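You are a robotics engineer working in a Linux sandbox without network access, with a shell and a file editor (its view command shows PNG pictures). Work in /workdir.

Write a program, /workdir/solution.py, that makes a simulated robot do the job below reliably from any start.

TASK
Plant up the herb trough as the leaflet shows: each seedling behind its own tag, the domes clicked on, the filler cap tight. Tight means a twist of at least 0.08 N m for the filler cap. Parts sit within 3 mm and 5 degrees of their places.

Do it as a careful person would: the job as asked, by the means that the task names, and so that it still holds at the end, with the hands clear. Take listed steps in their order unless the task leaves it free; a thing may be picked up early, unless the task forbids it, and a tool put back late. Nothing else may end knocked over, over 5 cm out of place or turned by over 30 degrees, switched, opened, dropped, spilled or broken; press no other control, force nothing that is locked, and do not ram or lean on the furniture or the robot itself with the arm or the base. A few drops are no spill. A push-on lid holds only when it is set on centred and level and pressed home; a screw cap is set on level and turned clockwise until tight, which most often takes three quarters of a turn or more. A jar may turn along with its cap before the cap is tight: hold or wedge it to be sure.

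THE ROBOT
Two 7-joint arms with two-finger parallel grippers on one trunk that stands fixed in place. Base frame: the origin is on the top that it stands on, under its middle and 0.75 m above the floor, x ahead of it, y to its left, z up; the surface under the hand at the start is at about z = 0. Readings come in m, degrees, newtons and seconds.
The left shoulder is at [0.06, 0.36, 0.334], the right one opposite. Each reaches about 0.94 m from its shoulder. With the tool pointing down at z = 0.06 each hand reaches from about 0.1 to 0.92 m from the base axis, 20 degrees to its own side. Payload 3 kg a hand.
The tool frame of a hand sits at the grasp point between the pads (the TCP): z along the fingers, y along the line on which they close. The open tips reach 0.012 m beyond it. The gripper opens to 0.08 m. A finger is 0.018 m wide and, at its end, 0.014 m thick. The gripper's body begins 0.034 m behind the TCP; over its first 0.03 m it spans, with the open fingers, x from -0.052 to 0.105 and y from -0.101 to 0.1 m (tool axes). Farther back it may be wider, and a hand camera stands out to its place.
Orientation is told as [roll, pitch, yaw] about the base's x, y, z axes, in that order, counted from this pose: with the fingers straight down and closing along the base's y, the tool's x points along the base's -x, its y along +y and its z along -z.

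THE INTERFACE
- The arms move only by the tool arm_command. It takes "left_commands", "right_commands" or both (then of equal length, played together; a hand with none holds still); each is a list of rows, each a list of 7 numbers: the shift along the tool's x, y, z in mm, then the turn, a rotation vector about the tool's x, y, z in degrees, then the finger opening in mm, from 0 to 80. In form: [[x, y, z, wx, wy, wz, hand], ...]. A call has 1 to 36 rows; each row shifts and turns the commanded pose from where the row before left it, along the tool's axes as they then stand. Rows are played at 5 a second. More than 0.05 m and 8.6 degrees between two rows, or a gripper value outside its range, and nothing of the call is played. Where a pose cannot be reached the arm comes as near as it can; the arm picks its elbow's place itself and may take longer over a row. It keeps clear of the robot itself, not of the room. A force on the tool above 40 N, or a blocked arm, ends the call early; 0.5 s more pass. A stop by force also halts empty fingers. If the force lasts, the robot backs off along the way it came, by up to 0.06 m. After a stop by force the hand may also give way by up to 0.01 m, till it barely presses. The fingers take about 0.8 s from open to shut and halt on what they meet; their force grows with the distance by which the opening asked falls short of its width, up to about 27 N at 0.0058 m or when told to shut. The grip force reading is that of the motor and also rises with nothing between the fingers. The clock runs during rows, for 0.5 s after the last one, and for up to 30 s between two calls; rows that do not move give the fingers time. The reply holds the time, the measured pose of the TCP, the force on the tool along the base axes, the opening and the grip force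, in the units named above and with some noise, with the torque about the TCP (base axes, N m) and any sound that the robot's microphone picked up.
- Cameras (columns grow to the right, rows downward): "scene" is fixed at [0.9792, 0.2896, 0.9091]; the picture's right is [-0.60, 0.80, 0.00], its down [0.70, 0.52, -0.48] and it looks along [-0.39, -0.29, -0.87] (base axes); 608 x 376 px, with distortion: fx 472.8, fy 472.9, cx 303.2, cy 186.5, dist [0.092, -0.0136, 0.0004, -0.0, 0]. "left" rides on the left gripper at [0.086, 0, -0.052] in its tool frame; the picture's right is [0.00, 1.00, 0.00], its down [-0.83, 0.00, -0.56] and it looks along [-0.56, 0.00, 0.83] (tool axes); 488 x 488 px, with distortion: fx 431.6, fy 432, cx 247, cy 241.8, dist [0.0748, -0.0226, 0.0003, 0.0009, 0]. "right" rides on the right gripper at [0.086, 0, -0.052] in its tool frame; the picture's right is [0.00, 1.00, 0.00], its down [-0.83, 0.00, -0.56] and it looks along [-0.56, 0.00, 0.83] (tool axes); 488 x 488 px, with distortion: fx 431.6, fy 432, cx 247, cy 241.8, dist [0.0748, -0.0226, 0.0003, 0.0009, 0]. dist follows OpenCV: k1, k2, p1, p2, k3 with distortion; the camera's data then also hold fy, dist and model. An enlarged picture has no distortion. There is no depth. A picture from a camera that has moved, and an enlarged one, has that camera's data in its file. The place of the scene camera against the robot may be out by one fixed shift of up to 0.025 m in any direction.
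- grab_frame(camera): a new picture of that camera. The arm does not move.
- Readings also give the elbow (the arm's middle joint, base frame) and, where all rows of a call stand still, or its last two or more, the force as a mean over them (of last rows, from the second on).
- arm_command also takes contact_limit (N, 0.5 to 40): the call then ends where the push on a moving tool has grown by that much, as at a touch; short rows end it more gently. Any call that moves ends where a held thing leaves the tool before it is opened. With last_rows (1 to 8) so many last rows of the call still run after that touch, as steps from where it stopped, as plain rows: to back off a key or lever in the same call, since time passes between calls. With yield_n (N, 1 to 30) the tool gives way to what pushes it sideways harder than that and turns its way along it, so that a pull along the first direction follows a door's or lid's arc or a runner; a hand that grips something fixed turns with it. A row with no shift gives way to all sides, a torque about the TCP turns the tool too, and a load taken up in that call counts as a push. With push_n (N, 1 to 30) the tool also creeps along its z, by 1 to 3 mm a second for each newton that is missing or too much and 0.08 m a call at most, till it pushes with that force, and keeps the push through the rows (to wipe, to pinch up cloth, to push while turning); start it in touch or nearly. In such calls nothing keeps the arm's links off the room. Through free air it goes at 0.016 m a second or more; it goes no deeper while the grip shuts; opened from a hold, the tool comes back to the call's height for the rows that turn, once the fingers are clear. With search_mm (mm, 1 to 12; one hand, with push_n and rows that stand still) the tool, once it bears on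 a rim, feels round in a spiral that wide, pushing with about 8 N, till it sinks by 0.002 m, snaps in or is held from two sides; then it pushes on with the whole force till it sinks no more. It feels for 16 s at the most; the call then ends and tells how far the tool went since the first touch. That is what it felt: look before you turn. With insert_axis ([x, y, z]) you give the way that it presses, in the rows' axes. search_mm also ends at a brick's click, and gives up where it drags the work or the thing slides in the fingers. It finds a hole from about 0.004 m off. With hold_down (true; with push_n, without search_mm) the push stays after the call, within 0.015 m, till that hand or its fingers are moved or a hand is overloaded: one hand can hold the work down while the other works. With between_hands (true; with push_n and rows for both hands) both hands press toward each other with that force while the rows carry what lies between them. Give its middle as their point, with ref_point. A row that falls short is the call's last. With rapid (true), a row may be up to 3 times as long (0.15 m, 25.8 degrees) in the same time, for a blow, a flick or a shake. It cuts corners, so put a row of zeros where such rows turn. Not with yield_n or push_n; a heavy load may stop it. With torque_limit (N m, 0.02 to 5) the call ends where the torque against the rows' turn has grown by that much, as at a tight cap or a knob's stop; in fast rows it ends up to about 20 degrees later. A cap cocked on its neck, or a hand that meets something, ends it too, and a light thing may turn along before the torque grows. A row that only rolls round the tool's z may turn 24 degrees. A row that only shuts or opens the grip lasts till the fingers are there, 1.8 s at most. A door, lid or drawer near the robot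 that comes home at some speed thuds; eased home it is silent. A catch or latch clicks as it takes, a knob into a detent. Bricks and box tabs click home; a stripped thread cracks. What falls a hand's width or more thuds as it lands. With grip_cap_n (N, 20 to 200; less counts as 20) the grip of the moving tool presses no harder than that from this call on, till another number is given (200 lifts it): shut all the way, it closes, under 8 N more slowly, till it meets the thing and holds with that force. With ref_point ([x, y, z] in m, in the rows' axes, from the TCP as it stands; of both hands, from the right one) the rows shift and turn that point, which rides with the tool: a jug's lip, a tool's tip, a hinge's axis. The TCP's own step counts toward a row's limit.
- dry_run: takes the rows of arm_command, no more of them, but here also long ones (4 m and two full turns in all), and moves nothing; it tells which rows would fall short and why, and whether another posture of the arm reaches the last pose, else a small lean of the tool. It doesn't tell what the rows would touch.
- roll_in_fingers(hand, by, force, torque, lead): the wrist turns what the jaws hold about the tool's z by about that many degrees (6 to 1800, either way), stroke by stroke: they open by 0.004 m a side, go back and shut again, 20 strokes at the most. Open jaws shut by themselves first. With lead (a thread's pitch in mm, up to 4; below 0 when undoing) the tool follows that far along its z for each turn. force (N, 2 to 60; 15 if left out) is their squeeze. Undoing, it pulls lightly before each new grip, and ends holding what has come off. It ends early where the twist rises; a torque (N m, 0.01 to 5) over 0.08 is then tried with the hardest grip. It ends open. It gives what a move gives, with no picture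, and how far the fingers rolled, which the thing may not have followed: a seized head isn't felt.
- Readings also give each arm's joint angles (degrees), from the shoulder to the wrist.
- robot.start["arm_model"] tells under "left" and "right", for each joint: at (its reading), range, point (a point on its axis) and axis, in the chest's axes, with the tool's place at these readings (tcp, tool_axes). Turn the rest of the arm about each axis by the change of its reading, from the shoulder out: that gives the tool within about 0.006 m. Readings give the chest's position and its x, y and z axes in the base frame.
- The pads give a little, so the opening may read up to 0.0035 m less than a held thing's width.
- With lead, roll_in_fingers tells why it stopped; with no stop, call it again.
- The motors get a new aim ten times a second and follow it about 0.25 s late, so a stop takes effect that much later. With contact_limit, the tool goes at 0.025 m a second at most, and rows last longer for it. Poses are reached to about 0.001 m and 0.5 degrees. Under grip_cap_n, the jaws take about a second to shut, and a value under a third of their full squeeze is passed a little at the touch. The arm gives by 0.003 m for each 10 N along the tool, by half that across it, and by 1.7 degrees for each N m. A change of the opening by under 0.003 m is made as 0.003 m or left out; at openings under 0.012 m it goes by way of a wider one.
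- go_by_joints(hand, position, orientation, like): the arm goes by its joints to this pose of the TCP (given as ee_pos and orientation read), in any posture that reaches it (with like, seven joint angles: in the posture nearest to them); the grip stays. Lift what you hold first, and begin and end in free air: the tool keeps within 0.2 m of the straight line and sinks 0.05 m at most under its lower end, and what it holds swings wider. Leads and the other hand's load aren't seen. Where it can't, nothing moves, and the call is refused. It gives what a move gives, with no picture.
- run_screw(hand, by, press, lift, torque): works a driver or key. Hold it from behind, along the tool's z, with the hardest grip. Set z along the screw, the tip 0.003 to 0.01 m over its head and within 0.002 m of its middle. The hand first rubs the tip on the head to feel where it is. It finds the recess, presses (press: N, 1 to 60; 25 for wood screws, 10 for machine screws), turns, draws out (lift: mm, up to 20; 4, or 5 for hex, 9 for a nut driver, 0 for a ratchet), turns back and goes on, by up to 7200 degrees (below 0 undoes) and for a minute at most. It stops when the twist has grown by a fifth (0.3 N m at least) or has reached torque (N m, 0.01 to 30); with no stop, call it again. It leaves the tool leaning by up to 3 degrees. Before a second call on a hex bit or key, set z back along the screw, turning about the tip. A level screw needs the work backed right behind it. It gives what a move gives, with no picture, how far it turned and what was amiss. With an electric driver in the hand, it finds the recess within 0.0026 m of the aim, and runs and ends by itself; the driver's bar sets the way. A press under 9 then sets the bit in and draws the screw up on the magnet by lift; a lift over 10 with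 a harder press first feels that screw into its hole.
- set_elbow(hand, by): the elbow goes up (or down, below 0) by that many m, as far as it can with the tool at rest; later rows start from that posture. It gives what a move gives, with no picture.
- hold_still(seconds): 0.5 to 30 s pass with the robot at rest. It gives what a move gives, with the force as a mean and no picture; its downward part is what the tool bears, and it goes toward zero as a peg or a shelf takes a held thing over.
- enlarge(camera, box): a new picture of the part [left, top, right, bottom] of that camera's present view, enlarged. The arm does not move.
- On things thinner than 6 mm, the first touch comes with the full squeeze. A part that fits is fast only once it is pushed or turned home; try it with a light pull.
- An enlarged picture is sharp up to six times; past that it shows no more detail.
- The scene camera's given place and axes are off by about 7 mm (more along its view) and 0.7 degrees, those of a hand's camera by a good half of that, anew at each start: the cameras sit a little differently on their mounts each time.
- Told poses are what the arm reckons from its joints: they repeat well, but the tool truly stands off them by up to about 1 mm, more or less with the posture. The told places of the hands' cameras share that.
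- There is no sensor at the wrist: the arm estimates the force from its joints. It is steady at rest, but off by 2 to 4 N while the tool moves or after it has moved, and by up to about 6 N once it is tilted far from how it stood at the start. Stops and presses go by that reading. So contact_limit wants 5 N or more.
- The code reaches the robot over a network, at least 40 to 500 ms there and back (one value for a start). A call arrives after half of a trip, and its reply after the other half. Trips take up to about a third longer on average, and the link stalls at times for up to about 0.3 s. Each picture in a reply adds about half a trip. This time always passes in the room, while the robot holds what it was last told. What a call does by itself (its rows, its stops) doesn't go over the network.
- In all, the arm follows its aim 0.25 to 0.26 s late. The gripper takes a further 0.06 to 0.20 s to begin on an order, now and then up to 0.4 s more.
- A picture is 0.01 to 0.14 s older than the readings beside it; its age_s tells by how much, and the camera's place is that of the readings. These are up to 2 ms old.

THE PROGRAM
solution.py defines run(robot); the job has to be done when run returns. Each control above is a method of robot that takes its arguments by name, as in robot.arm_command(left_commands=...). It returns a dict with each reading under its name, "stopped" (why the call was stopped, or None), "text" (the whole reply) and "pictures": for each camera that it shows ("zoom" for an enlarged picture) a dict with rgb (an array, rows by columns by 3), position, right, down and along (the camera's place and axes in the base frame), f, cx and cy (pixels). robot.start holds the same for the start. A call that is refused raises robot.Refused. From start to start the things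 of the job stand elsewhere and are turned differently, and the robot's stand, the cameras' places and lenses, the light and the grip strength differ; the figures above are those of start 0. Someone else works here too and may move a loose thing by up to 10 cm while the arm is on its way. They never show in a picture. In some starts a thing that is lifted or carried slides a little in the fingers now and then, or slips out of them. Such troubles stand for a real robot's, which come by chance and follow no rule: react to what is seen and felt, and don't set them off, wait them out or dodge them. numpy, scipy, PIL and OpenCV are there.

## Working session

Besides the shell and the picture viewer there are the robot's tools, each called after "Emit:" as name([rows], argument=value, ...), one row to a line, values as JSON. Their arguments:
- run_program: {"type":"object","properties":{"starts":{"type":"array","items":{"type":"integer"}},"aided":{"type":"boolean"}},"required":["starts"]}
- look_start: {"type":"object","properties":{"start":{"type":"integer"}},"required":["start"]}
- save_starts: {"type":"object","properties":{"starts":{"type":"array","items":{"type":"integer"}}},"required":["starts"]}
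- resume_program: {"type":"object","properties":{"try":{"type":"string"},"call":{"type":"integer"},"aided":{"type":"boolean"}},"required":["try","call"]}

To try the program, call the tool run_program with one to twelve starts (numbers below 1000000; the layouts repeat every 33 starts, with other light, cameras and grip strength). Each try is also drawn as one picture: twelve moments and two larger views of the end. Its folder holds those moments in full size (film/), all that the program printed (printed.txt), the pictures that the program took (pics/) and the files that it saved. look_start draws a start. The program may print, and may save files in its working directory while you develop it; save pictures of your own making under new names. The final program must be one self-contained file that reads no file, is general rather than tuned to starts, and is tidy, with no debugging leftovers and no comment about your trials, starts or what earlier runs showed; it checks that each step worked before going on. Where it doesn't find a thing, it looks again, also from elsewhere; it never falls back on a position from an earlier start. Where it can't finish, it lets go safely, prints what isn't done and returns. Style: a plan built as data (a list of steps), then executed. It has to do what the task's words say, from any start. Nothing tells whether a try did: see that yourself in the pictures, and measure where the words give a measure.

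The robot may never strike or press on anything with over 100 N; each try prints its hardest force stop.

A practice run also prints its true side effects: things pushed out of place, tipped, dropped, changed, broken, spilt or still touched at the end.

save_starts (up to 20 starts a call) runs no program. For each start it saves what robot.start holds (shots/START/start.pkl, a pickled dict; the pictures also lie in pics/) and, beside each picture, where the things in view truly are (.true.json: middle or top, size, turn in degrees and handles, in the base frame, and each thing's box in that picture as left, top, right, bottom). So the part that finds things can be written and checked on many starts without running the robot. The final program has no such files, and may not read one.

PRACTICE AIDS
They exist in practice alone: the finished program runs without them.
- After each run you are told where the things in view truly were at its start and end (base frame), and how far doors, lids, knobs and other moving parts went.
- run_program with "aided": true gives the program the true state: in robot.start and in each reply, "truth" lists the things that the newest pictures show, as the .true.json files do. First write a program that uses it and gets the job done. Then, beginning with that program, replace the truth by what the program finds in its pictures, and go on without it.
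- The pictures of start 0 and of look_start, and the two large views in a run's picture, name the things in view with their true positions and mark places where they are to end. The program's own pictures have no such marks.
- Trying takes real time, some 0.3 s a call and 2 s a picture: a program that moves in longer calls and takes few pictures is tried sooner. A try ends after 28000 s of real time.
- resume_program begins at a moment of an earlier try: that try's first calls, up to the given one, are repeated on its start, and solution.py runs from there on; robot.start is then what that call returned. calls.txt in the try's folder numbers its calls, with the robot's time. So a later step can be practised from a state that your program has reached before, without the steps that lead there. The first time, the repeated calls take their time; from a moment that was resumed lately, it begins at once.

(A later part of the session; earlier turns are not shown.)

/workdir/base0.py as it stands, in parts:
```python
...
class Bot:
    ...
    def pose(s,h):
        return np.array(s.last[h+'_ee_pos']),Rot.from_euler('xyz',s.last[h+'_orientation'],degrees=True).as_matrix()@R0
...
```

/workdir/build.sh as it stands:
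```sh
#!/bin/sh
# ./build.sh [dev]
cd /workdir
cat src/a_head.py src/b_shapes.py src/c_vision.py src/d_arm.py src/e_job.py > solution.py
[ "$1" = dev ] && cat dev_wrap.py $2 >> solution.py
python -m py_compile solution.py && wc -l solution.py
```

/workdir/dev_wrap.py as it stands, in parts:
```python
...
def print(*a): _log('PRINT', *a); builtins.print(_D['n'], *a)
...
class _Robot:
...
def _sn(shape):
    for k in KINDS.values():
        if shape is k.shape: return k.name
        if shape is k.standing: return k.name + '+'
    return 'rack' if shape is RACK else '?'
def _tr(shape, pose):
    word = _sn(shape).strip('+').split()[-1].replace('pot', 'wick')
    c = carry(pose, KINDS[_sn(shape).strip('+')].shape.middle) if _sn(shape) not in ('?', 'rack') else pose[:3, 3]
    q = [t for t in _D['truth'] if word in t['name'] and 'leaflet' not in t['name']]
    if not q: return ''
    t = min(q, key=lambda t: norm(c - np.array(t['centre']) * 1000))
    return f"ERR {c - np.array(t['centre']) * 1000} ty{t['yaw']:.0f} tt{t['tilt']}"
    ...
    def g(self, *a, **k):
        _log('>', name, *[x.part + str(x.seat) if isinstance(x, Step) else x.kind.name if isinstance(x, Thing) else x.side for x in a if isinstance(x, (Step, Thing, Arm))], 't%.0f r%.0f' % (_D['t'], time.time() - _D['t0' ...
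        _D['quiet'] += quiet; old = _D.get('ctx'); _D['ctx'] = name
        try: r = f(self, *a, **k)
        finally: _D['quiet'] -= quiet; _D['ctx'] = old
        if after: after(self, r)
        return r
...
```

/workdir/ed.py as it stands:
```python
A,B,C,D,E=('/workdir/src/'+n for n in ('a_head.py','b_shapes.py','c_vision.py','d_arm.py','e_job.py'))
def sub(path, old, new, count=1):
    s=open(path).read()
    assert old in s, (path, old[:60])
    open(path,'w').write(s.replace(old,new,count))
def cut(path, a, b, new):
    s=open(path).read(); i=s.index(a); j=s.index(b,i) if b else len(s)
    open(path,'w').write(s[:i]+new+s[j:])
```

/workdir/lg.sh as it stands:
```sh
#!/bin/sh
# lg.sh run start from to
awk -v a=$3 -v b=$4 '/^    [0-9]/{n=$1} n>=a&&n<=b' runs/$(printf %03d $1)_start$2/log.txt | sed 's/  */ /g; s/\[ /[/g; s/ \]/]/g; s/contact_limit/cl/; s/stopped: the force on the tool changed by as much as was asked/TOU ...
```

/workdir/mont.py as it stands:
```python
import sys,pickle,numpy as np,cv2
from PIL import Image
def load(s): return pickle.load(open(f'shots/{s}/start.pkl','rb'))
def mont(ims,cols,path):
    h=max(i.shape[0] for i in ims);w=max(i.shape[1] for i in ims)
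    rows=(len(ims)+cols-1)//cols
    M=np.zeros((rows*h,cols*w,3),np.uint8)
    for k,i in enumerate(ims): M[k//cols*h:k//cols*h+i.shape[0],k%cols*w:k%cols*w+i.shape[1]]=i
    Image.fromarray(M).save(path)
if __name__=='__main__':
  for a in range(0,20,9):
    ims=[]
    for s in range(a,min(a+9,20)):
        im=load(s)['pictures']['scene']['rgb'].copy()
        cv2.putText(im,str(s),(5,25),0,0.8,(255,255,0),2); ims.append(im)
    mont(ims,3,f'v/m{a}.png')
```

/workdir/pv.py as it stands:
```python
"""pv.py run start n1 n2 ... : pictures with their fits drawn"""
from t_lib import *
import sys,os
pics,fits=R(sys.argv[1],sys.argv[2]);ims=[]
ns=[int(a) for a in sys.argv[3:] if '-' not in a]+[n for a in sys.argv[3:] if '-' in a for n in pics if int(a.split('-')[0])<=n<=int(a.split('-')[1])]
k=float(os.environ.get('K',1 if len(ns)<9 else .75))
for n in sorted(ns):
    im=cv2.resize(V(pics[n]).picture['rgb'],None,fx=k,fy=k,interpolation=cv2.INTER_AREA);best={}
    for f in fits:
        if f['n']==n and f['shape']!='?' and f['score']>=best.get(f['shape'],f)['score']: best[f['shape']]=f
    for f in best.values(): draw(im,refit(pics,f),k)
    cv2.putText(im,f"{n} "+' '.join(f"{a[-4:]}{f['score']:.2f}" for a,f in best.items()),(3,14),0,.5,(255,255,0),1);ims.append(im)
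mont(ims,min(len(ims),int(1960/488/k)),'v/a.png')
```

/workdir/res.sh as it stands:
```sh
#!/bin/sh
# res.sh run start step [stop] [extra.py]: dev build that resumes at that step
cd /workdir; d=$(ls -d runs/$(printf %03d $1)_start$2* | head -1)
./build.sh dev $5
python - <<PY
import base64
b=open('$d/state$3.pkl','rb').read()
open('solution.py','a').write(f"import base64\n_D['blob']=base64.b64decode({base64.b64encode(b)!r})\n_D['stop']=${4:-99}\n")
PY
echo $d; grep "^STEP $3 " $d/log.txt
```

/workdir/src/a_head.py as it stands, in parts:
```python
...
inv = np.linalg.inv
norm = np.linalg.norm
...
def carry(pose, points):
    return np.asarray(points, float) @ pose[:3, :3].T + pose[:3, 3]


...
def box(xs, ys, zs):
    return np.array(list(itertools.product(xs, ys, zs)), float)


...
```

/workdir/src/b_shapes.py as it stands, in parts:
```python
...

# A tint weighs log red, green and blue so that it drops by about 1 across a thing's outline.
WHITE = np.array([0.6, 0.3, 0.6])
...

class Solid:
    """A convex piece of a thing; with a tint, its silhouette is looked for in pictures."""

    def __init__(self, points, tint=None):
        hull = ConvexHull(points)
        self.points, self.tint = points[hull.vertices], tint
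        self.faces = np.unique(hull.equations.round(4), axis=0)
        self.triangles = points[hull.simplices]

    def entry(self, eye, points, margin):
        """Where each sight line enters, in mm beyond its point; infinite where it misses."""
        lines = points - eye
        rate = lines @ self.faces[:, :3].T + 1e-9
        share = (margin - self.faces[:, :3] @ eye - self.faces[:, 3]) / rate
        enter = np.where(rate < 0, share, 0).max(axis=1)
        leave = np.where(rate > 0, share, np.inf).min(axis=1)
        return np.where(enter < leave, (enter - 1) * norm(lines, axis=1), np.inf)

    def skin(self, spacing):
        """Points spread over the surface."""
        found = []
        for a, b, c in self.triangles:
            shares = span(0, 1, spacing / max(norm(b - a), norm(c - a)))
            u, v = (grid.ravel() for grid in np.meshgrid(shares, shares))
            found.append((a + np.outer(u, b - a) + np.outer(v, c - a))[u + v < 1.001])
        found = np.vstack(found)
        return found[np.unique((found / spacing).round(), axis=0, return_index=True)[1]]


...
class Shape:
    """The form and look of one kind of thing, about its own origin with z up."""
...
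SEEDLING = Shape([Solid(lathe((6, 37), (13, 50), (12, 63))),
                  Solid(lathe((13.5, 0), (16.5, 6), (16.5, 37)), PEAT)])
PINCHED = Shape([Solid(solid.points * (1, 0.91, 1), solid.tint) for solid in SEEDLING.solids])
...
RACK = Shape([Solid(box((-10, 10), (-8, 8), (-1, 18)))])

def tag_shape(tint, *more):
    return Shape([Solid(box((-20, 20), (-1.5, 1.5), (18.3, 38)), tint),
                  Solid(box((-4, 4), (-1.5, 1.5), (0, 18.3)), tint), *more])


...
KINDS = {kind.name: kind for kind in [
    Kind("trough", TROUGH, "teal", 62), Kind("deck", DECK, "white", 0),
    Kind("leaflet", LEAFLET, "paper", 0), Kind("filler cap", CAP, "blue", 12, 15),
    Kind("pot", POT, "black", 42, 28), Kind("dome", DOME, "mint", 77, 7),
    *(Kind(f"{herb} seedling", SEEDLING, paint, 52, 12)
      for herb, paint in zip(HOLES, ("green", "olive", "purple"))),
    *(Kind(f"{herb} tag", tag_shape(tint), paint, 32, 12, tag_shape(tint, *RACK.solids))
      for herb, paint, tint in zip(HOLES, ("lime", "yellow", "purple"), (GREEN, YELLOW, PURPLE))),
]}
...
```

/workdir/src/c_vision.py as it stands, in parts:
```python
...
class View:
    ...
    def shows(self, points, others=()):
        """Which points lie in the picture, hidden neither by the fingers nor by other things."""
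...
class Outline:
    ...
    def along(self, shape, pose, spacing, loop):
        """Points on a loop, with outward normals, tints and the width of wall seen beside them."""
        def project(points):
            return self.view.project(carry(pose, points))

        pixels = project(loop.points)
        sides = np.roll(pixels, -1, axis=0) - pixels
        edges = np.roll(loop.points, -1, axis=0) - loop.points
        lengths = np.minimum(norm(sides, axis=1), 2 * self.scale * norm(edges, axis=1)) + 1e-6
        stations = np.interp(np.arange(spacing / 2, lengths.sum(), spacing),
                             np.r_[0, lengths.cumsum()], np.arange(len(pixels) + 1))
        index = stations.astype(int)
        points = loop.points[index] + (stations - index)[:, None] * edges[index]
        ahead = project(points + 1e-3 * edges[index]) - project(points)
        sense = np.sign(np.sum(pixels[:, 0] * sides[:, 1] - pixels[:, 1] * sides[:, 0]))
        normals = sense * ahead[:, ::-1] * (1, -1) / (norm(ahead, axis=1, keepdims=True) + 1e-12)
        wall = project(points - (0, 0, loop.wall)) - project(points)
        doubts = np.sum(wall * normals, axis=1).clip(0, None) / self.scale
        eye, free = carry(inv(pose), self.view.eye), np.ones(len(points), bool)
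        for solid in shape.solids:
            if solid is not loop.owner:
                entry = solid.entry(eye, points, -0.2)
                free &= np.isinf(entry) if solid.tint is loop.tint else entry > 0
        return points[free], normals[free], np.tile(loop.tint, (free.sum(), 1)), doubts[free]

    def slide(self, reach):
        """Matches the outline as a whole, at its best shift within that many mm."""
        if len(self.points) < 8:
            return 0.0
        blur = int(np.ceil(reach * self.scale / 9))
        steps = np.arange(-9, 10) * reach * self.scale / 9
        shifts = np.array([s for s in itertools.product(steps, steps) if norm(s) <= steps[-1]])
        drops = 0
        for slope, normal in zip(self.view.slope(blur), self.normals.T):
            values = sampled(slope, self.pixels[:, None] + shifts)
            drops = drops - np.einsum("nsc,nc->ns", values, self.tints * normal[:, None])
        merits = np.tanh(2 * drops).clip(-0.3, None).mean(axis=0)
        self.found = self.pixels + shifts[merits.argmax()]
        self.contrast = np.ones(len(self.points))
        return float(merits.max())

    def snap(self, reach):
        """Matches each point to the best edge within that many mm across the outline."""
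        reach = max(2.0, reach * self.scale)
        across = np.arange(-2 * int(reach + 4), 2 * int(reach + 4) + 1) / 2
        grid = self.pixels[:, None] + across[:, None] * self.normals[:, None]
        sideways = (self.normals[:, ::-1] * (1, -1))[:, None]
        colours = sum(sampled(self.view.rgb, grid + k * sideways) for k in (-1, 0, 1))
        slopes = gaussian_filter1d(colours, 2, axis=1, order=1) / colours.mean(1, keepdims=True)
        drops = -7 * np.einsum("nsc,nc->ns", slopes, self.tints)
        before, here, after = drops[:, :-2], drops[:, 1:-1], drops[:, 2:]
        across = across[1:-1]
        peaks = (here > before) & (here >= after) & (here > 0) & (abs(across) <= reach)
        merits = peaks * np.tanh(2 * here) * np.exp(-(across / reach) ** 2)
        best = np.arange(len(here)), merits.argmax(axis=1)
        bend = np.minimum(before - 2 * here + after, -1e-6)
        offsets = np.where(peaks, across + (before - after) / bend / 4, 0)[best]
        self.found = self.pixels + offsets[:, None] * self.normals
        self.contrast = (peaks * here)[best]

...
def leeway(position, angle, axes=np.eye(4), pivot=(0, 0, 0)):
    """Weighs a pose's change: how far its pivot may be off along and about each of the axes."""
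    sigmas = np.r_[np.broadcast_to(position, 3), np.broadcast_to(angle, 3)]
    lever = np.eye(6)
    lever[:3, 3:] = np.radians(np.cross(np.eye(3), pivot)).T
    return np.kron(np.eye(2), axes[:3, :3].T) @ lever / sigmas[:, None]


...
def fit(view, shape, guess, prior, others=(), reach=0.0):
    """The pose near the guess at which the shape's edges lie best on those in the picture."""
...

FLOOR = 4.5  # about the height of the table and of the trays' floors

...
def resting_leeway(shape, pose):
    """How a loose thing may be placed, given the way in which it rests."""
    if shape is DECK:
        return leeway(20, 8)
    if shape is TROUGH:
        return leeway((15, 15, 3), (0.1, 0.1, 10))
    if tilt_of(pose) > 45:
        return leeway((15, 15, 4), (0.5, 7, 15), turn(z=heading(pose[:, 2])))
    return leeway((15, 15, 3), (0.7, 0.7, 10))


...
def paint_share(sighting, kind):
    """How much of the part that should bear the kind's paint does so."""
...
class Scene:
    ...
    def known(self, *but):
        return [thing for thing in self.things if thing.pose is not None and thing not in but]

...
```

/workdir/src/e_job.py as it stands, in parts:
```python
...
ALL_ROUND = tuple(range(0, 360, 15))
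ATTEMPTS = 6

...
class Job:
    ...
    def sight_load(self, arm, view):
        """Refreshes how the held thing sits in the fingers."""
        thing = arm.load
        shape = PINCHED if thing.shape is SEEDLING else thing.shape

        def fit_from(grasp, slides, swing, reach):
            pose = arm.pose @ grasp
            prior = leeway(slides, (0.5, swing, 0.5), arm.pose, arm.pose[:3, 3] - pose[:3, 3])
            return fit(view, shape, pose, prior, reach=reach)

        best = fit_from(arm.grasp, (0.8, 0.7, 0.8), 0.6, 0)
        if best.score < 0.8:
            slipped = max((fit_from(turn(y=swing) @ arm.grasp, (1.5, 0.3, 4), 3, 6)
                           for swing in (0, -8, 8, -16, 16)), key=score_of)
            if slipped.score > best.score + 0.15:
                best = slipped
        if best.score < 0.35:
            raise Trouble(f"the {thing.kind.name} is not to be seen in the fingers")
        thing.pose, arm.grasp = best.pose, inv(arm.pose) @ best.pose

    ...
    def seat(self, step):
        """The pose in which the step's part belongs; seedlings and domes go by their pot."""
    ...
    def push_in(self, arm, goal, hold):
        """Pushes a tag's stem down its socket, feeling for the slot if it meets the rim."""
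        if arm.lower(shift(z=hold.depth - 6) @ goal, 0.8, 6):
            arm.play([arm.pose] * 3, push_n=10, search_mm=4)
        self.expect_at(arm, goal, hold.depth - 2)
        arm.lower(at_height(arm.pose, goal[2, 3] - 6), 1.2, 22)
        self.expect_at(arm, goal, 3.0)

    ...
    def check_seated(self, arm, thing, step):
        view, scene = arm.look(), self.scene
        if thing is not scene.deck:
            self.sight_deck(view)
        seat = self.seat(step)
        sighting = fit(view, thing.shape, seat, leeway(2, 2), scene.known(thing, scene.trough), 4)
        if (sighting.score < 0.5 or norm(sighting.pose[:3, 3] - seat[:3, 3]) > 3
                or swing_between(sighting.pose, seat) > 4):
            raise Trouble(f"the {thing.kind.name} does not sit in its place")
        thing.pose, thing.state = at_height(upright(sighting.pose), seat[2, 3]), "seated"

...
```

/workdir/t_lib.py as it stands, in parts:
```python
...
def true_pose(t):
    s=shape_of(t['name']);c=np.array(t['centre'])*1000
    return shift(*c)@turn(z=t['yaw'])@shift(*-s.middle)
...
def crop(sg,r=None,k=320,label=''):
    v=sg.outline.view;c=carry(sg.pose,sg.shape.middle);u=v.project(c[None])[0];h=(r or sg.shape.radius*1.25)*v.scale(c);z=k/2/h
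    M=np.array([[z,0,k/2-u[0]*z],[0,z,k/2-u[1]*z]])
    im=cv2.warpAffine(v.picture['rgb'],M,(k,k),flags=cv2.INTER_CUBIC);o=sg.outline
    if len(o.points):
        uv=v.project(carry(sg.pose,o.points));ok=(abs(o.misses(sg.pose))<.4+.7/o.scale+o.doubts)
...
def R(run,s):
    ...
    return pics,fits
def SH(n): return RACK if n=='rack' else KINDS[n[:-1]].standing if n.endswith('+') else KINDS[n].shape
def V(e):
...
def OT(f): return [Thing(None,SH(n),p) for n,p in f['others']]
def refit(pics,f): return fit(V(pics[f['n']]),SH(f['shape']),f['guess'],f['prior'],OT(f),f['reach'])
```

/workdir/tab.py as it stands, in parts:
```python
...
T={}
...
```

View /workdir/v/a.png

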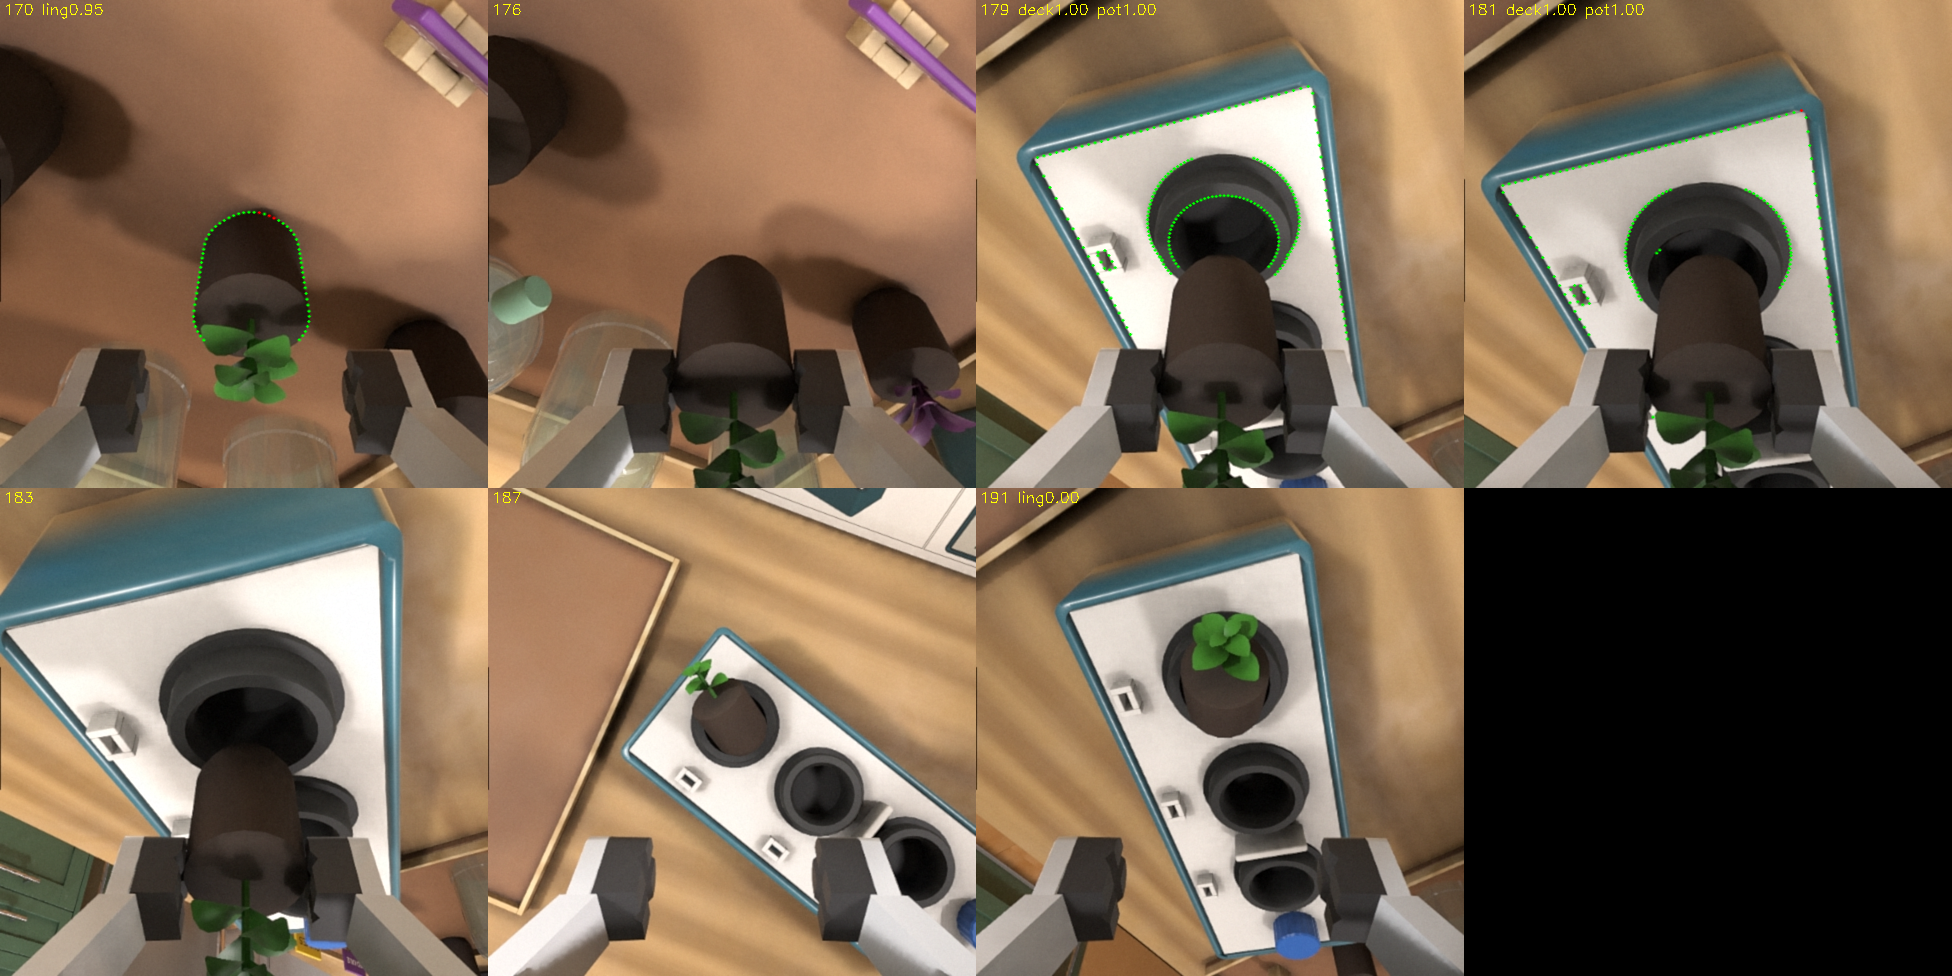

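```bash
cd /workdir && python - <<'EOF'
from ed import *
cut(B,'# A tint weighs','class Solid','''def tint(usual, other=None):
    """Weights of log red, green and blue whose sum drops by about 1 across a thing's outline.

    The other weights serve where the thing stands before a quite different background.
    """
    return np.array([usual, other or usual], float)


WHITE = tint((0.6, 0.3, 0.6))
DARK = tint((-0.6, -0.4, -0.2))
PEAT = tint((-1.0, -0.3, 0.0), (3.0, -1.0, -1.7))
TEAL = tint((-1.2, 0.4, 0.8))
BLUE = tint((-1.0, -0.3, 1.3))
GLASS = tint((-6.0, 1.5, 0.7))
MINT = tint((-1.5, 3.0, 0.0))
GREEN = tint((-1.5, 2.0, -0.5))
YELLOW = tint((0.0, 2.0, -1.6))
PURPLE = tint((0.0, -2.0, 1.7))


''')
sub(B,'''def tag_shape(tint, *more):
    return Shape([Solid(box((-20, 20), (-1.5, 1.5), (18.3, 38)), tint),
                  Solid(box((-4, 4), (-1.5, 1.5), (0, 18.3)), tint), *more])''','''def tag_shape(colour, *more):
    return Shape([Solid(box((-20, 20), (-1.5, 1.5), (18.3, 38)), colour),
                  Solid(box((-4, 4), (-1.5, 1.5), (0, 18.3)), colour), *more])''')
sub(B,'''tag_shape(tint), paint, 32, 12, tag_shape(tint, *RACK.solids))
      for herb, paint, tint in''','''tag_shape(colour), paint, 32, 12, tag_shape(colour, *RACK.solids))
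      for herb, paint, colour in''')
sub(C,'np.tile(loop.tint, (free.sum(), 1))','np.tile(loop.tint, (free.sum(), 1, 1))')
sub(C,'''np.einsum("nsc,nc->ns", values, self.tints * normal[:, None])
        merits = np.tanh(2 * drops)''','''values @ (self.tints * normal[:, None, None]).swapaxes(1, 2)
        merits = np.tanh(2 * np.maximum(drops[..., 0], drops[..., 1]))''')
sub(C,'''-7 * np.einsum("nsc,nc->ns", slopes, self.tints)''','''(-7 * slopes @ self.tints.swapaxes(1, 2)).max(axis=2)''')
sub('dev_wrap.py',"    return 'rack' if shape is RACK else '?'","    return 'rack' if shape is RACK else 'pinched' if shape is PINCHED else '?'")
sub('dev_wrap.py',"def _tr(shape, pose):\n","def _tr(shape, pose):\n    if shape is PINCHED: shape = SEEDLING\n")
sub('t_lib.py',"def SH(n): return ","def SH(n): return PINCHED if n in('?','pinched') else ")
sub('pv.py'," and f['shape']!='?'","")
EOF
cat > t10.py <<'EOF'
from t_lib import *
import sys
ims=[]
for s in (1,3,5,6):
    pics,fits=R(18,s);seen=set()
    for f in fits:
        if (f['shape']=='?' or 'seedling' in f['shape'] and f['ctx']=='check_seated') and f['n'] not in seen:
            seen.add(f['n']);sg=refit(pics,f);ims.append(crop(sg,k=240,label=f"{s}/{f['n']}"))
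mont(ims,8,'v/a.png')
EOF
python t10.py
```

```text
(no output)
```

View /workdir/v/a.png

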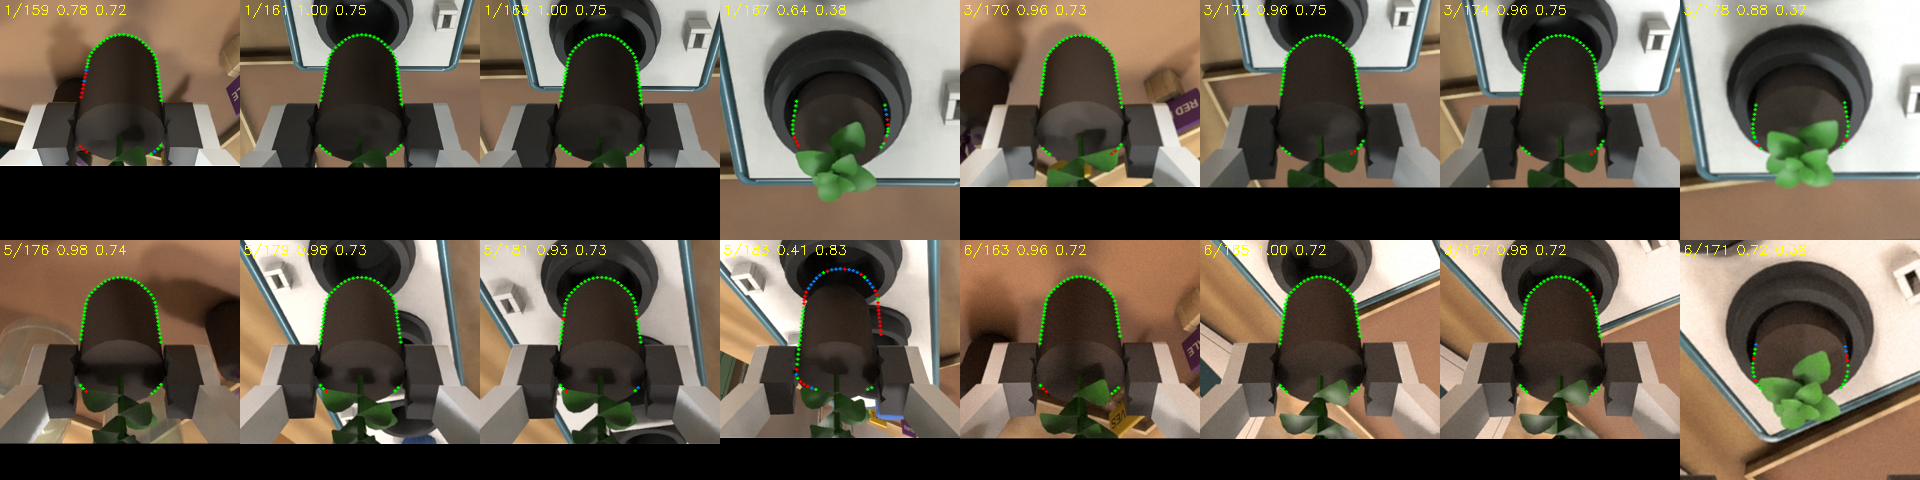

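```bash
cd /workdir && python - <<'EOF'
from ed import *
sub(E,'''        if (sighting.score < 0.5 or norm(sighting.pose[:3, 3] - seat[:3, 3]) > 3
''','''        if (sighting.score < (0.3 if thing.shape is SEEDLING else 0.5)
                or paint_share(sighting, thing.kind) < 0.1 or norm(sighting.pose[:3, 3] - seat[:3, 3]) > 3
''')
sub(E,'ATTEMPTS = 6','ATTEMPTS = 3')
EOF
./res.sh 18 5 5
```

```text
1434 solution.py
runs/018_start5
STEP 5 basil seedling call 152 t390 r497
```

Emit:
resume_program(try="018_start5", call=152, aided=true)

```text
start 5: the program ran to its end; ended at 704 s after 143 calls; force stops 0; side effects: none; picture: runs/019_start5/film.png
truly, at the start (base frame, m): herb trough middle [0.551, -0.099, 0.031], turned 73.0 degrees; pot deck middle [0.459, -0.488, 0.025], turned -15.0 degrees; wick pot middle [0.663, -0.43, 0.032], turned 74.0 degrees; basil seedling middle [0.562, 0.221, 0.036], turned 99.0 degrees; basil tag middle [0.628, 0.318, 0.025], turned 99.0 degrees; wick pot middle [0.556, -0.371, 0.032], turned 88.0 degrees; chive seedling middle [0.549, 0.305, 0.038], turned 99.0 degrees; chive tag middle [0.655, 0.15, 0.025], turned 99.0 degrees; wick pot middle [0.469, -0.347, 0.032], turned 127.0 degrees; red kale seedling middle [0.576, 0.137, 0.035], turned 99.0 degrees; red kale tag middle [0.641, 0.234, 0.025], turned 99.0 degrees; filler cap middle [0.559, -0.302, 0.013], turned 88.0 degrees; clear dome middle [0.482, 0.122, 0.047], turned 99.0 degrees; clear dome middle [0.469, 0.206, 0.047], turned 99.0 degrees; clear dome middle [0.474, 0.301, 0.034], turned -18.0 degrees; parts tray middle [0.552, 0.22, 0.012], turned 99.0 degrees
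truly, at the end (base frame, m): herb trough middle [0.55, -0.099, 0.031], turned 73.0 degrees; pot deck middle [0.55, -0.098, 0.067], turned 73.0 degrees; wick pot middle [0.557, -0.048, 0.048], turned 134.0 degrees; basil seedling middle [0.515, -0.182, 0.079], turned 81.0 degrees; basil tag middle [0.56, -0.195, 0.07], turned 72.0 degrees; wick pot middle [0.536, -0.115, 0.048], turned 89.0 degrees; chive seedling middle [0.536, -0.115, 0.081], turned -23.0 degrees; chive tag middle [0.58, -0.128, 0.07], turned 72.0 degrees; wick pot middle [0.515, -0.182, 0.048], turned 162.0 degrees; red kale seedling middle [0.557, -0.049, 0.078], turned 35.0 degrees; red kale tag middle [0.641, 0.234, 0.025], turned 99.0 degrees; filler cap middle [0.574, 0.008, 0.069], turned -90.0 degrees; clear dome middle [0.482, 0.122, 0.047], turned 99.0 degrees; clear dome middle [0.469, 0.206, 0.047], turned 99.0 degrees; clear dome middle [0.477, 0.308, 0.033], turned 63.0 degrees; orange walking shorts middle [0.27, 0.572, 0.028], its own corners (two of the hem, then the upper outer ends) [[0.233, 0.595, 0.001], [0.242, 0.501, 0.001], [0.228, 0.487, 0.044], [0.204, 0.614, 0.011]], the middle of its top edge [0.262, 0.489, 0.051], 22% lying open
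277 chive tag: the chive tag does not sit in its place
285 chive tag: the chive tag is not where it was
293 chive tag: the chive tag is not where it was
294 ['chive tag', 'red kale tag', 'dome', 'dome', 'dome']
```

```bash
cd /workdir; python pv.py 19 5 235-277; ./lg.sh 19 5 236 278 170 | grep -v '^>' | awk '!/^ fit/||!s[$2$3]++' | grep -v "deck\|held" | sed 's/stopped in row/ST/' | cut -c1-135
```

```text
 236 l 2 [629.6 316.3 97.8] [0.5 0.1 -80.7] F [-1. 1.2 -1.] w19.6 g0.1 
 237 l 8 {'cl': 8} [628.7 316.3 66.7] [-0.2 0.2 -80.7] F [-0.9 -0.1 1.4] w19.6 g0.0 
 fit 238 basil tag+ 1.00 1.00 n78 [627.9 316.7 4.] y99.2 l[0. 0.3] d [-0.8 0.3 -1.5] ERR [0. -1.3 -2.] ty99 tt0
 239 l 6 {'cl': 8} [627.8 315.9 44.1] [-0.2 0.2 -80.7] F [-0.9 -1.3 1.2] w19.6 g0.1 
 240 l 3 [627.8 316. 44.2] [-0.2 0.2 -80.7] F [-0.9 -1.3 1.3] w2.2 g34.8 
 241 l 6 {'cl': 30} [627.1 316.7 66.3] [-0.2 0.2 -80.7] F [-1.2 -0.6 -1.3] w2.2 g34.5 
 242 l 3 [628. 317.5 89.2] [-0.2 0.2 -80.7] F [-0.3 0.3 -1.1] w2.2 g34.8 
 fit 243 basil tag 1.00 0.57 n53 [627.9 317.7 48.4] y99.7 l[0.1 0.1] d [0.5 -0.3 -0.] ERR [-0. -1.3 -2.6] ty99 tt0
 244 l 36 [558.4 -196.5 135.2] [0.1 0.4 -108.] F [-1. 0.5 0.3] w2.2 g34.9 
 245 l 1 [558.5 -196.3 135.5] [0.1 0.4 -107.9] F [-1.1 0.5 0.3] w2.2 g35.4 
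 fit 246 basil tag 0.98 0.56 n52 [559.1 -196.3 95.1] y72.5 l[0.1 -0.4] d [-0. -0.3 -0.2] ERR [-0.1 -1.3 -1.9] ty72 tt0
 247 l 3 [558.6 -196.3 112.7] [0.1 0.4 -107.5] F [-1.8 0.3 1.7] w2.2 g34.2 
 fit 248 basil tag 1.00 0.57 n53 [559. -196.1 72.3] y73.2 l[0.1 -0.1] d [-0.1 -0. -0.1] ERR [-0. -1.1 -2.7] ty73 tt0
 249 l 13 {'cl': 6} [558.6 -196.9 103.] [0.1 0.3 -108.] F [-1.6 -0.4 2.5] w2.2 g35.1 
 250 l 15 {'cl': 22} [559.1 -197. 89.1] [0.2 0.3 -108.] F [-1.6 1.9 6.8] w2.2 g34.8 
 251 l 3 [558.9 -197.1 89.1] [0.1 0.3 -108.] F [-0.3 0.6 1.7] w12.1 g0.0 
 252 l 4 [559.1 -196.2 147.1] [0.1 0.3 -108.] F [-1.3 -0.1 -1.1] w12.1 g0.1 
 fit 253 basil tag 0.95 0.89 n81 [560.1 -195.4 52.5] y72.5 l[-0.5 -0.5] d [0.6 0. 1.3] ERR [-0.1 0.7 1.5] ty72 tt0
STEP 9 chive tag call 253 t609 r635
 254 l 26 [654.5 149.2 242.2] [-0.3 24. -19.4] F [-1.2 -2.1 -0.5] w12.1 g0.0 
 scene basil tag [627.9 316.6 3.9] y99.2 l[-0. 0.]
 256 dry every row is in reach
 257 dry every row is in reach
 258 l 21 [654.3 149.9 98.7] [2.5 0.6 -80.5] F [-1. 0.1 0.7] w20.0 g0.0 
 fit 259 chive tag+ 0.99 1.00 n72 [655.3 149.1 3.7] y99.3 l[0.5 -0.7] d [-1.1 -1.5 -2.2] ERR [0.1 -1.1 -2.3] ty99 tt0
 260 l 9 {'cl': 8} [655.2 149.7 66.1] [0.1 0.1 -80.5] F [-0.6 0.5 1.] w20.0 g0.1 
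 fit 261 chive tag+ 1.00 1.00 n78 [654.6 148.6 3.3] y99.3 l[0. 0.1] d [-0.5 -0.1 -2.2] ERR [-0.3 -1.4 -2.7] ty99 tt0
 262 l 6 {'cl': 8} [655.7 148.3 42.9] [0.1 0.1 -80.5] F [-0.6 0.8 1.2] w20.0 g0.0 
 263 l 3 [655.8 148.4 43.1] [0.2 0.1 -80.5] F [-0.5 0.7 1.1] w2.2 g34.8 
 264 l 6 {'cl': 30} [654.2 147.8 65.3] [0.1 0.1 -80.5] F [-0.3 -0.3 -1.5] w2.2 g34.6 
 265 l 3 [654.1 149.1 88.8] [0.1 0.1 -80.5] F [-0.7 -0.1 -0.5] w2.2 g35.3 
 fit 266 chive tag 1.00 0.57 n53 [654.6 149.1 48.6] y99.8 l[0.1 -0.4] d [0.6 -0.4 0.1] ERR [0.5 -2. -2.4] ty100 tt0
 267 l 20 [580.8 -128.3 132.6] [-0.2 0. -107.5] F [-1.3 0.6 -0.4] w2.2 g34.8 
 fit 268 chive tag 1.00 0.55 n51 [580.6 -128.9 92.7] y73.0 l[-0.1 -0.] d [-0.1 -0.4 -0.2] ERR [-0.4 -1.9 -3.3] ty72 tt0
 269 l 2 [579.7 -128.2 114.2] [-0.2 0.1 -107.5] F [-0.8 0.9 -0.1] w2.2 g35.2 
 fit 270 chive tag 1.00 0.55 n51 [579.7 -128.8 73.7] y73.1 l[-0.1 0.1] d [-0.1 -0.1 -0.4] ERR [-0.2 -1.8 -3.3] ty72 tt0
 271 l 2 [579.9 -127.3 113.3] [0.5 0.3 -107.5] F [0.6 -1.1 0.7] w2.2 g35.1 
 fit 272 chive tag 0.99 0.56 n52 [580.5 -127.9 72.7] y73.3 l[-0.2 -0.4] d [-0.1 -0.2 -0.2] ERR [-0.6 -1.8 -3.3] ty72 tt1
 273 l 14 {'cl': 6} [579.7 -128.7 102.] [0.5 0.2 -108.] F [-1.5 -0.7 1.7] w2.2 g35.2 
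 274 l 14 {'cl': 22} [579.6 -129.1 88.] [0.6 0.1 -108.] F [-0.1 -2.4 3.3] w2.2 g34.0 
 275 l 3 [579.5 -129.2 87.9] [0.5 0.2 -108.] F [-0.7 -0.2 0.8] w12.3 g0.1 
 276 l 4 [579.6 -128.9 146.2] [0.5 0.2 -108.] F [-0.7 0.2 -0.7] w12.3 g0.1 
 fit 277 chive tag 0.99 0.86 n75 [580.5 -128.4 47.8] y72.4 l[1.4 -0.8] d [-0. -0.2 -3.4] ERR [0.2 -0.9 -3.3] ty72 tt0
PRINT chive tag: the chive tag does not sit in its place
 278 l 4 [579.5 -128.6 206.9] [0.5 0.2 -108.] F [0.5 0.4 0.2] w12.3 g0.1 
```

View /workdir/v/a.png

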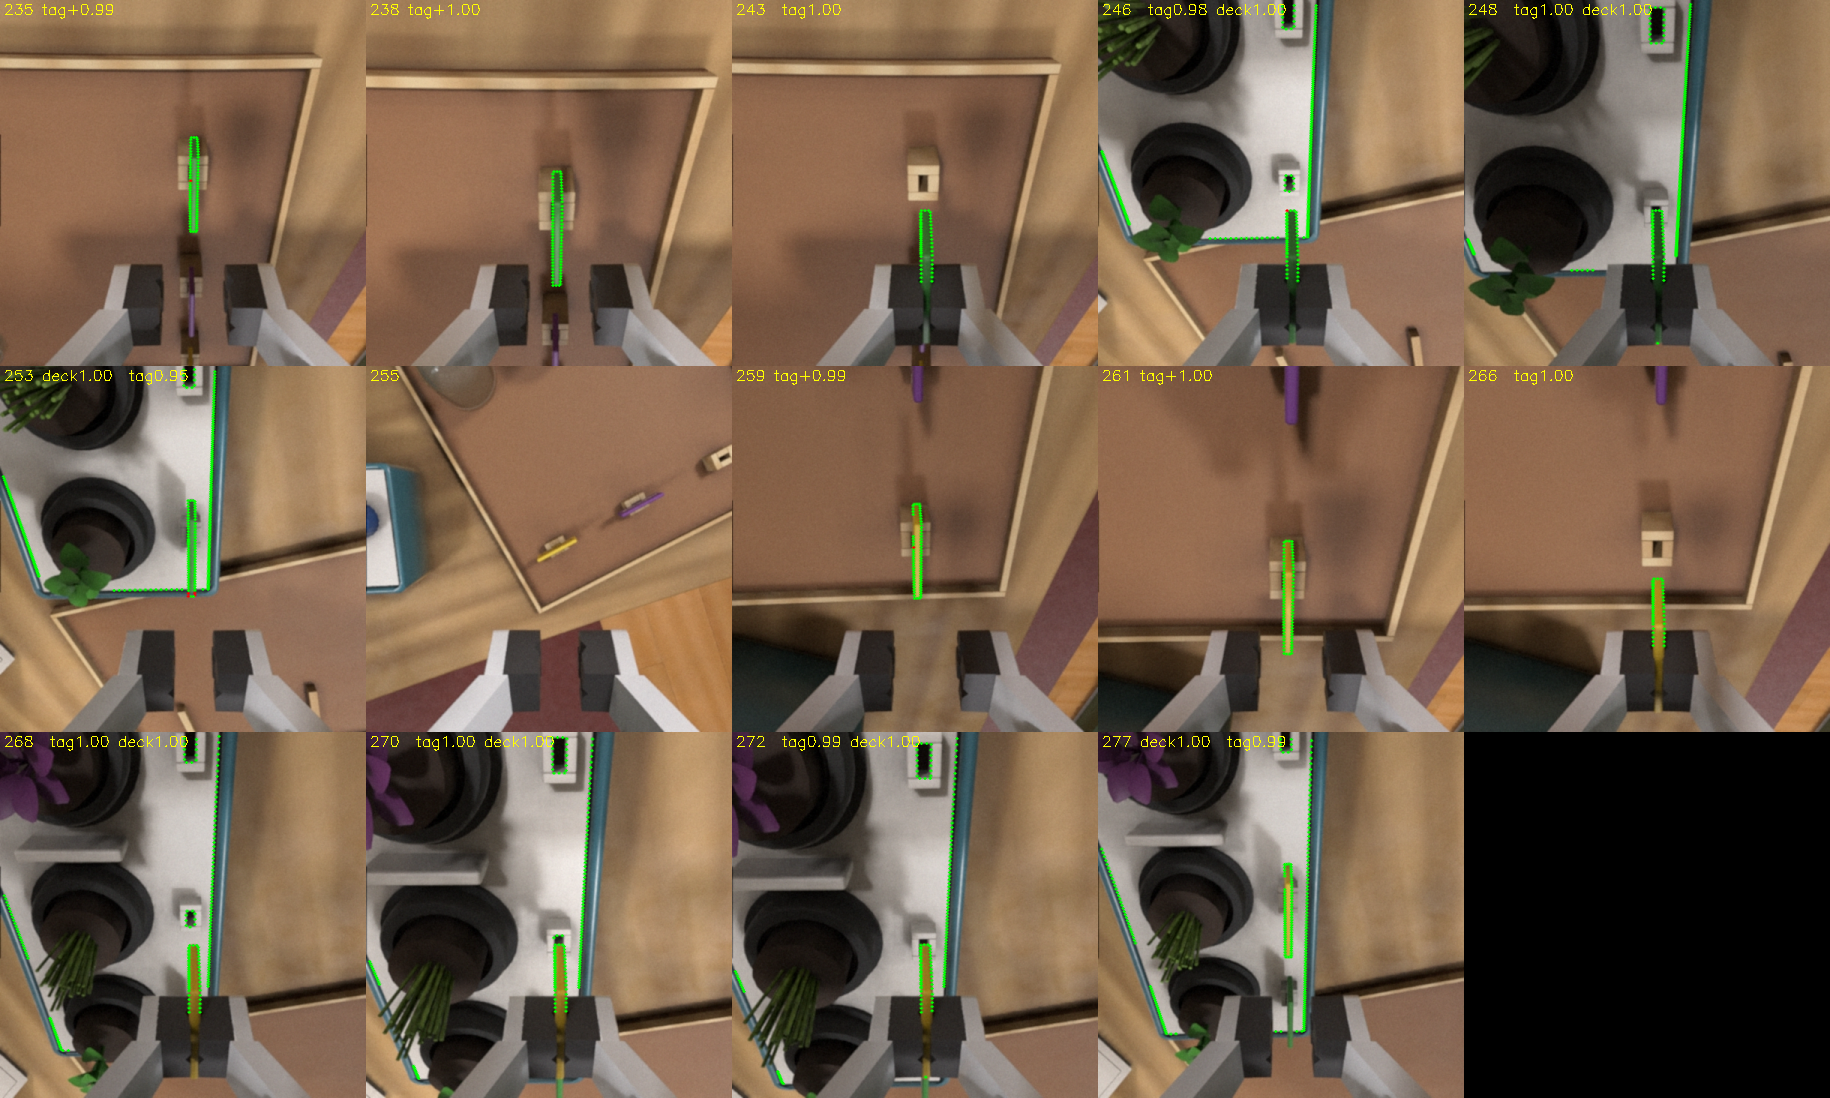

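```bash
cd /workdir && cat > t10.py <<'EOF'
from t_lib import *
pics,fits=R(19,5)
last={}
for f in fits:
    if 'tag' in f['shape'] and f['n']<278: last[f['n']]=f
for b,th in ((0,1.5),(1,1.5),(1.5,1.5),(2.2,1.5),(1.5,1.6)):
  out=[]
  for n,f in last.items():
    nm=f['shape'].strip('+');col=KINDS[nm].shape.solids[0].tint
    sh=Shape([Solid(np.vstack([box((-20,20),(-th,th),(18.3+b,38-b)),box((b-20,20-b),(-th,th),(18.3,38))]),col),*SH(f['shape']).solids[1:]])
    t=[t for t in pics[n]['truth'] if t['name']==nm][0];g=f['pose'].copy();g[:3,3]=np.array(t['centre'])*1000-(0,0,19)
    sg=fit(V(pics[n]),sh,g,leeway(5,.5),OT(f));out.append(f"{(sg.pose-g)[2,3]:.1f}/{sg.score:.2f}")
  print(b,th,*out)
print(list(last))
ims=[]
for s in (1,3,6):
  pics,fits=R(18,s)
  for n,e in pics.items():
    for t in e['truth']:
      if 'tag' in t['name'] and e['trim'] is not None:
        v=V(e);P=true_pose(t);ey=carry(inv(P),v.eye)-(0,0,28)
        if abs(ey[1])>.5*norm(ey) and norm(ey)<190 and v.shows(carry(P,[[0,0,28]]))[0]: ims.append(crop(fit(v,KINDS[t['name']].standing,P,leeway(1,1)),k=320,label=f'{s}/{n}'))
mont(ims[:6],6,'v/a.png')
EOF
python t10.py
```

```text
0 1.5 -3.0/0.99 -2.0/1.00 -2.8/1.00 -3.6/0.98 -2.8/1.00 1.5/0.94 -2.9/0.99 -2.7/1.00 -3.3/1.00 -4.9/1.00 -5.3/0.98 -4.8/0.98 -4.3/0.99
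1 1.5 0.2/0.99 -0.0/1.00 -5.0/1.00 -4.1/0.97 -4.8/0.97 -1.3/0.99 -0.4/0.99 -0.6/1.00 -3.5/1.00 -5.6/0.99 -5.9/1.00 -5.7/1.00 -0.9/0.99
1.5 1.5 1.5/0.99 1.1/1.00 -4.5/1.00 -4.4/0.96 -5.6/1.00 0.1/0.99 1.3/0.99 0.6/1.00 -4.0/0.98 -5.7/0.97 -6.0/1.00 -5.8/1.00 0.6/1.00
2.2 1.5 3.7/0.99 3.2/1.00 -4.6/1.00 -4.0/1.00 -5.2/0.97 1.3/0.99 3.1/0.99 2.2/0.98 -3.3/0.98 -5.3/1.00 -5.8/1.00 -5.5/0.98 2.0/0.99
1.5 1.6 1.0/0.98 0.5/0.98 -8.1/1.00 -7.3/0.95 -5.7/0.99 -1.1/0.98 1.0/0.96 0.2/1.00 -7.2/0.98 -9.0/0.96 -9.5/0.99 -9.3/0.99 -1.5/0.97
[235, 238, 243, 246, 248, 253, 259, 261, 266, 268, 270, 272, 277]
```

View /workdir/v/a.png

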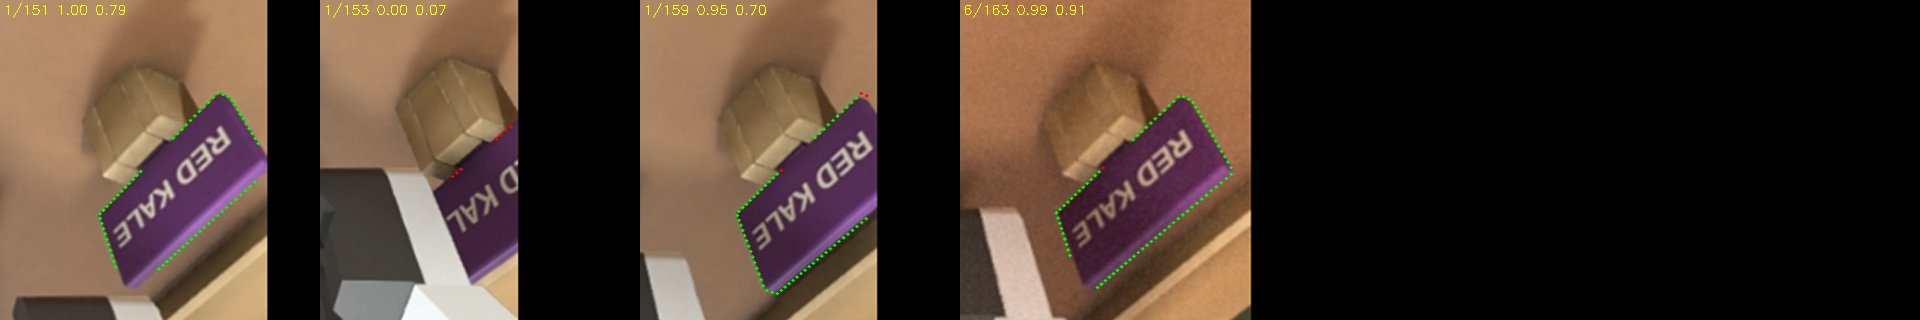

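```bash
cd /workdir && python - <<'EOF'
from ed import *
sub(B,'''    return Shape([Solid(box((-20, 20), (-1.5, 1.5), (18.3, 38)), colour),
                  Solid(box((-4, 4), (-1.5, 1.5), (0, 18.3)), colour), *more])''','''    faces = (-1.4, 1.4)
    plate = np.vstack([box((-20, 20), faces, (19.3, 37)), box((-19, 19), faces, (18.3, 38))])
    return Shape([Solid(plate, colour), Solid(box((-4, 4), faces, (0, 18.3)), colour), *more])''')
sub(C,'FLOOR = 4.5  # about the height of the table and of the trays\' floors','FLOOR = 5.0  # height of the trays\' floors above the table')
sub(C,'''    return leeway((15, 15, 3), (0.7, 0.7, 10))''','''    return leeway((15, 15, 0.15 if RACK.solids[0] in shape.solids else 3), (0.7, 0.7, 10))''')
sub(E,'fit_from(arm.grasp, (0.8, 0.7, 0.8), 0.6, 0)','fit_from(arm.grasp, (0.3, 0.7, 0.8), 0.4, 0)')
sub(E,'leeway(2, 2), scene.known(thing, scene.trough), 4)','leeway((2, 2, 0.6), 1.5),\n                       scene.known(thing, scene.trough), reach=4)')
sub(E,'goal[2, 3] - 6), 1.2, 22)','goal[2, 3] - 5), 1.2, 14)')
EOF
./res.sh 18 5 5
```

```text
1436 solution.py
runs/018_start5
STEP 5 basil seedling call 152 t390 r497
```

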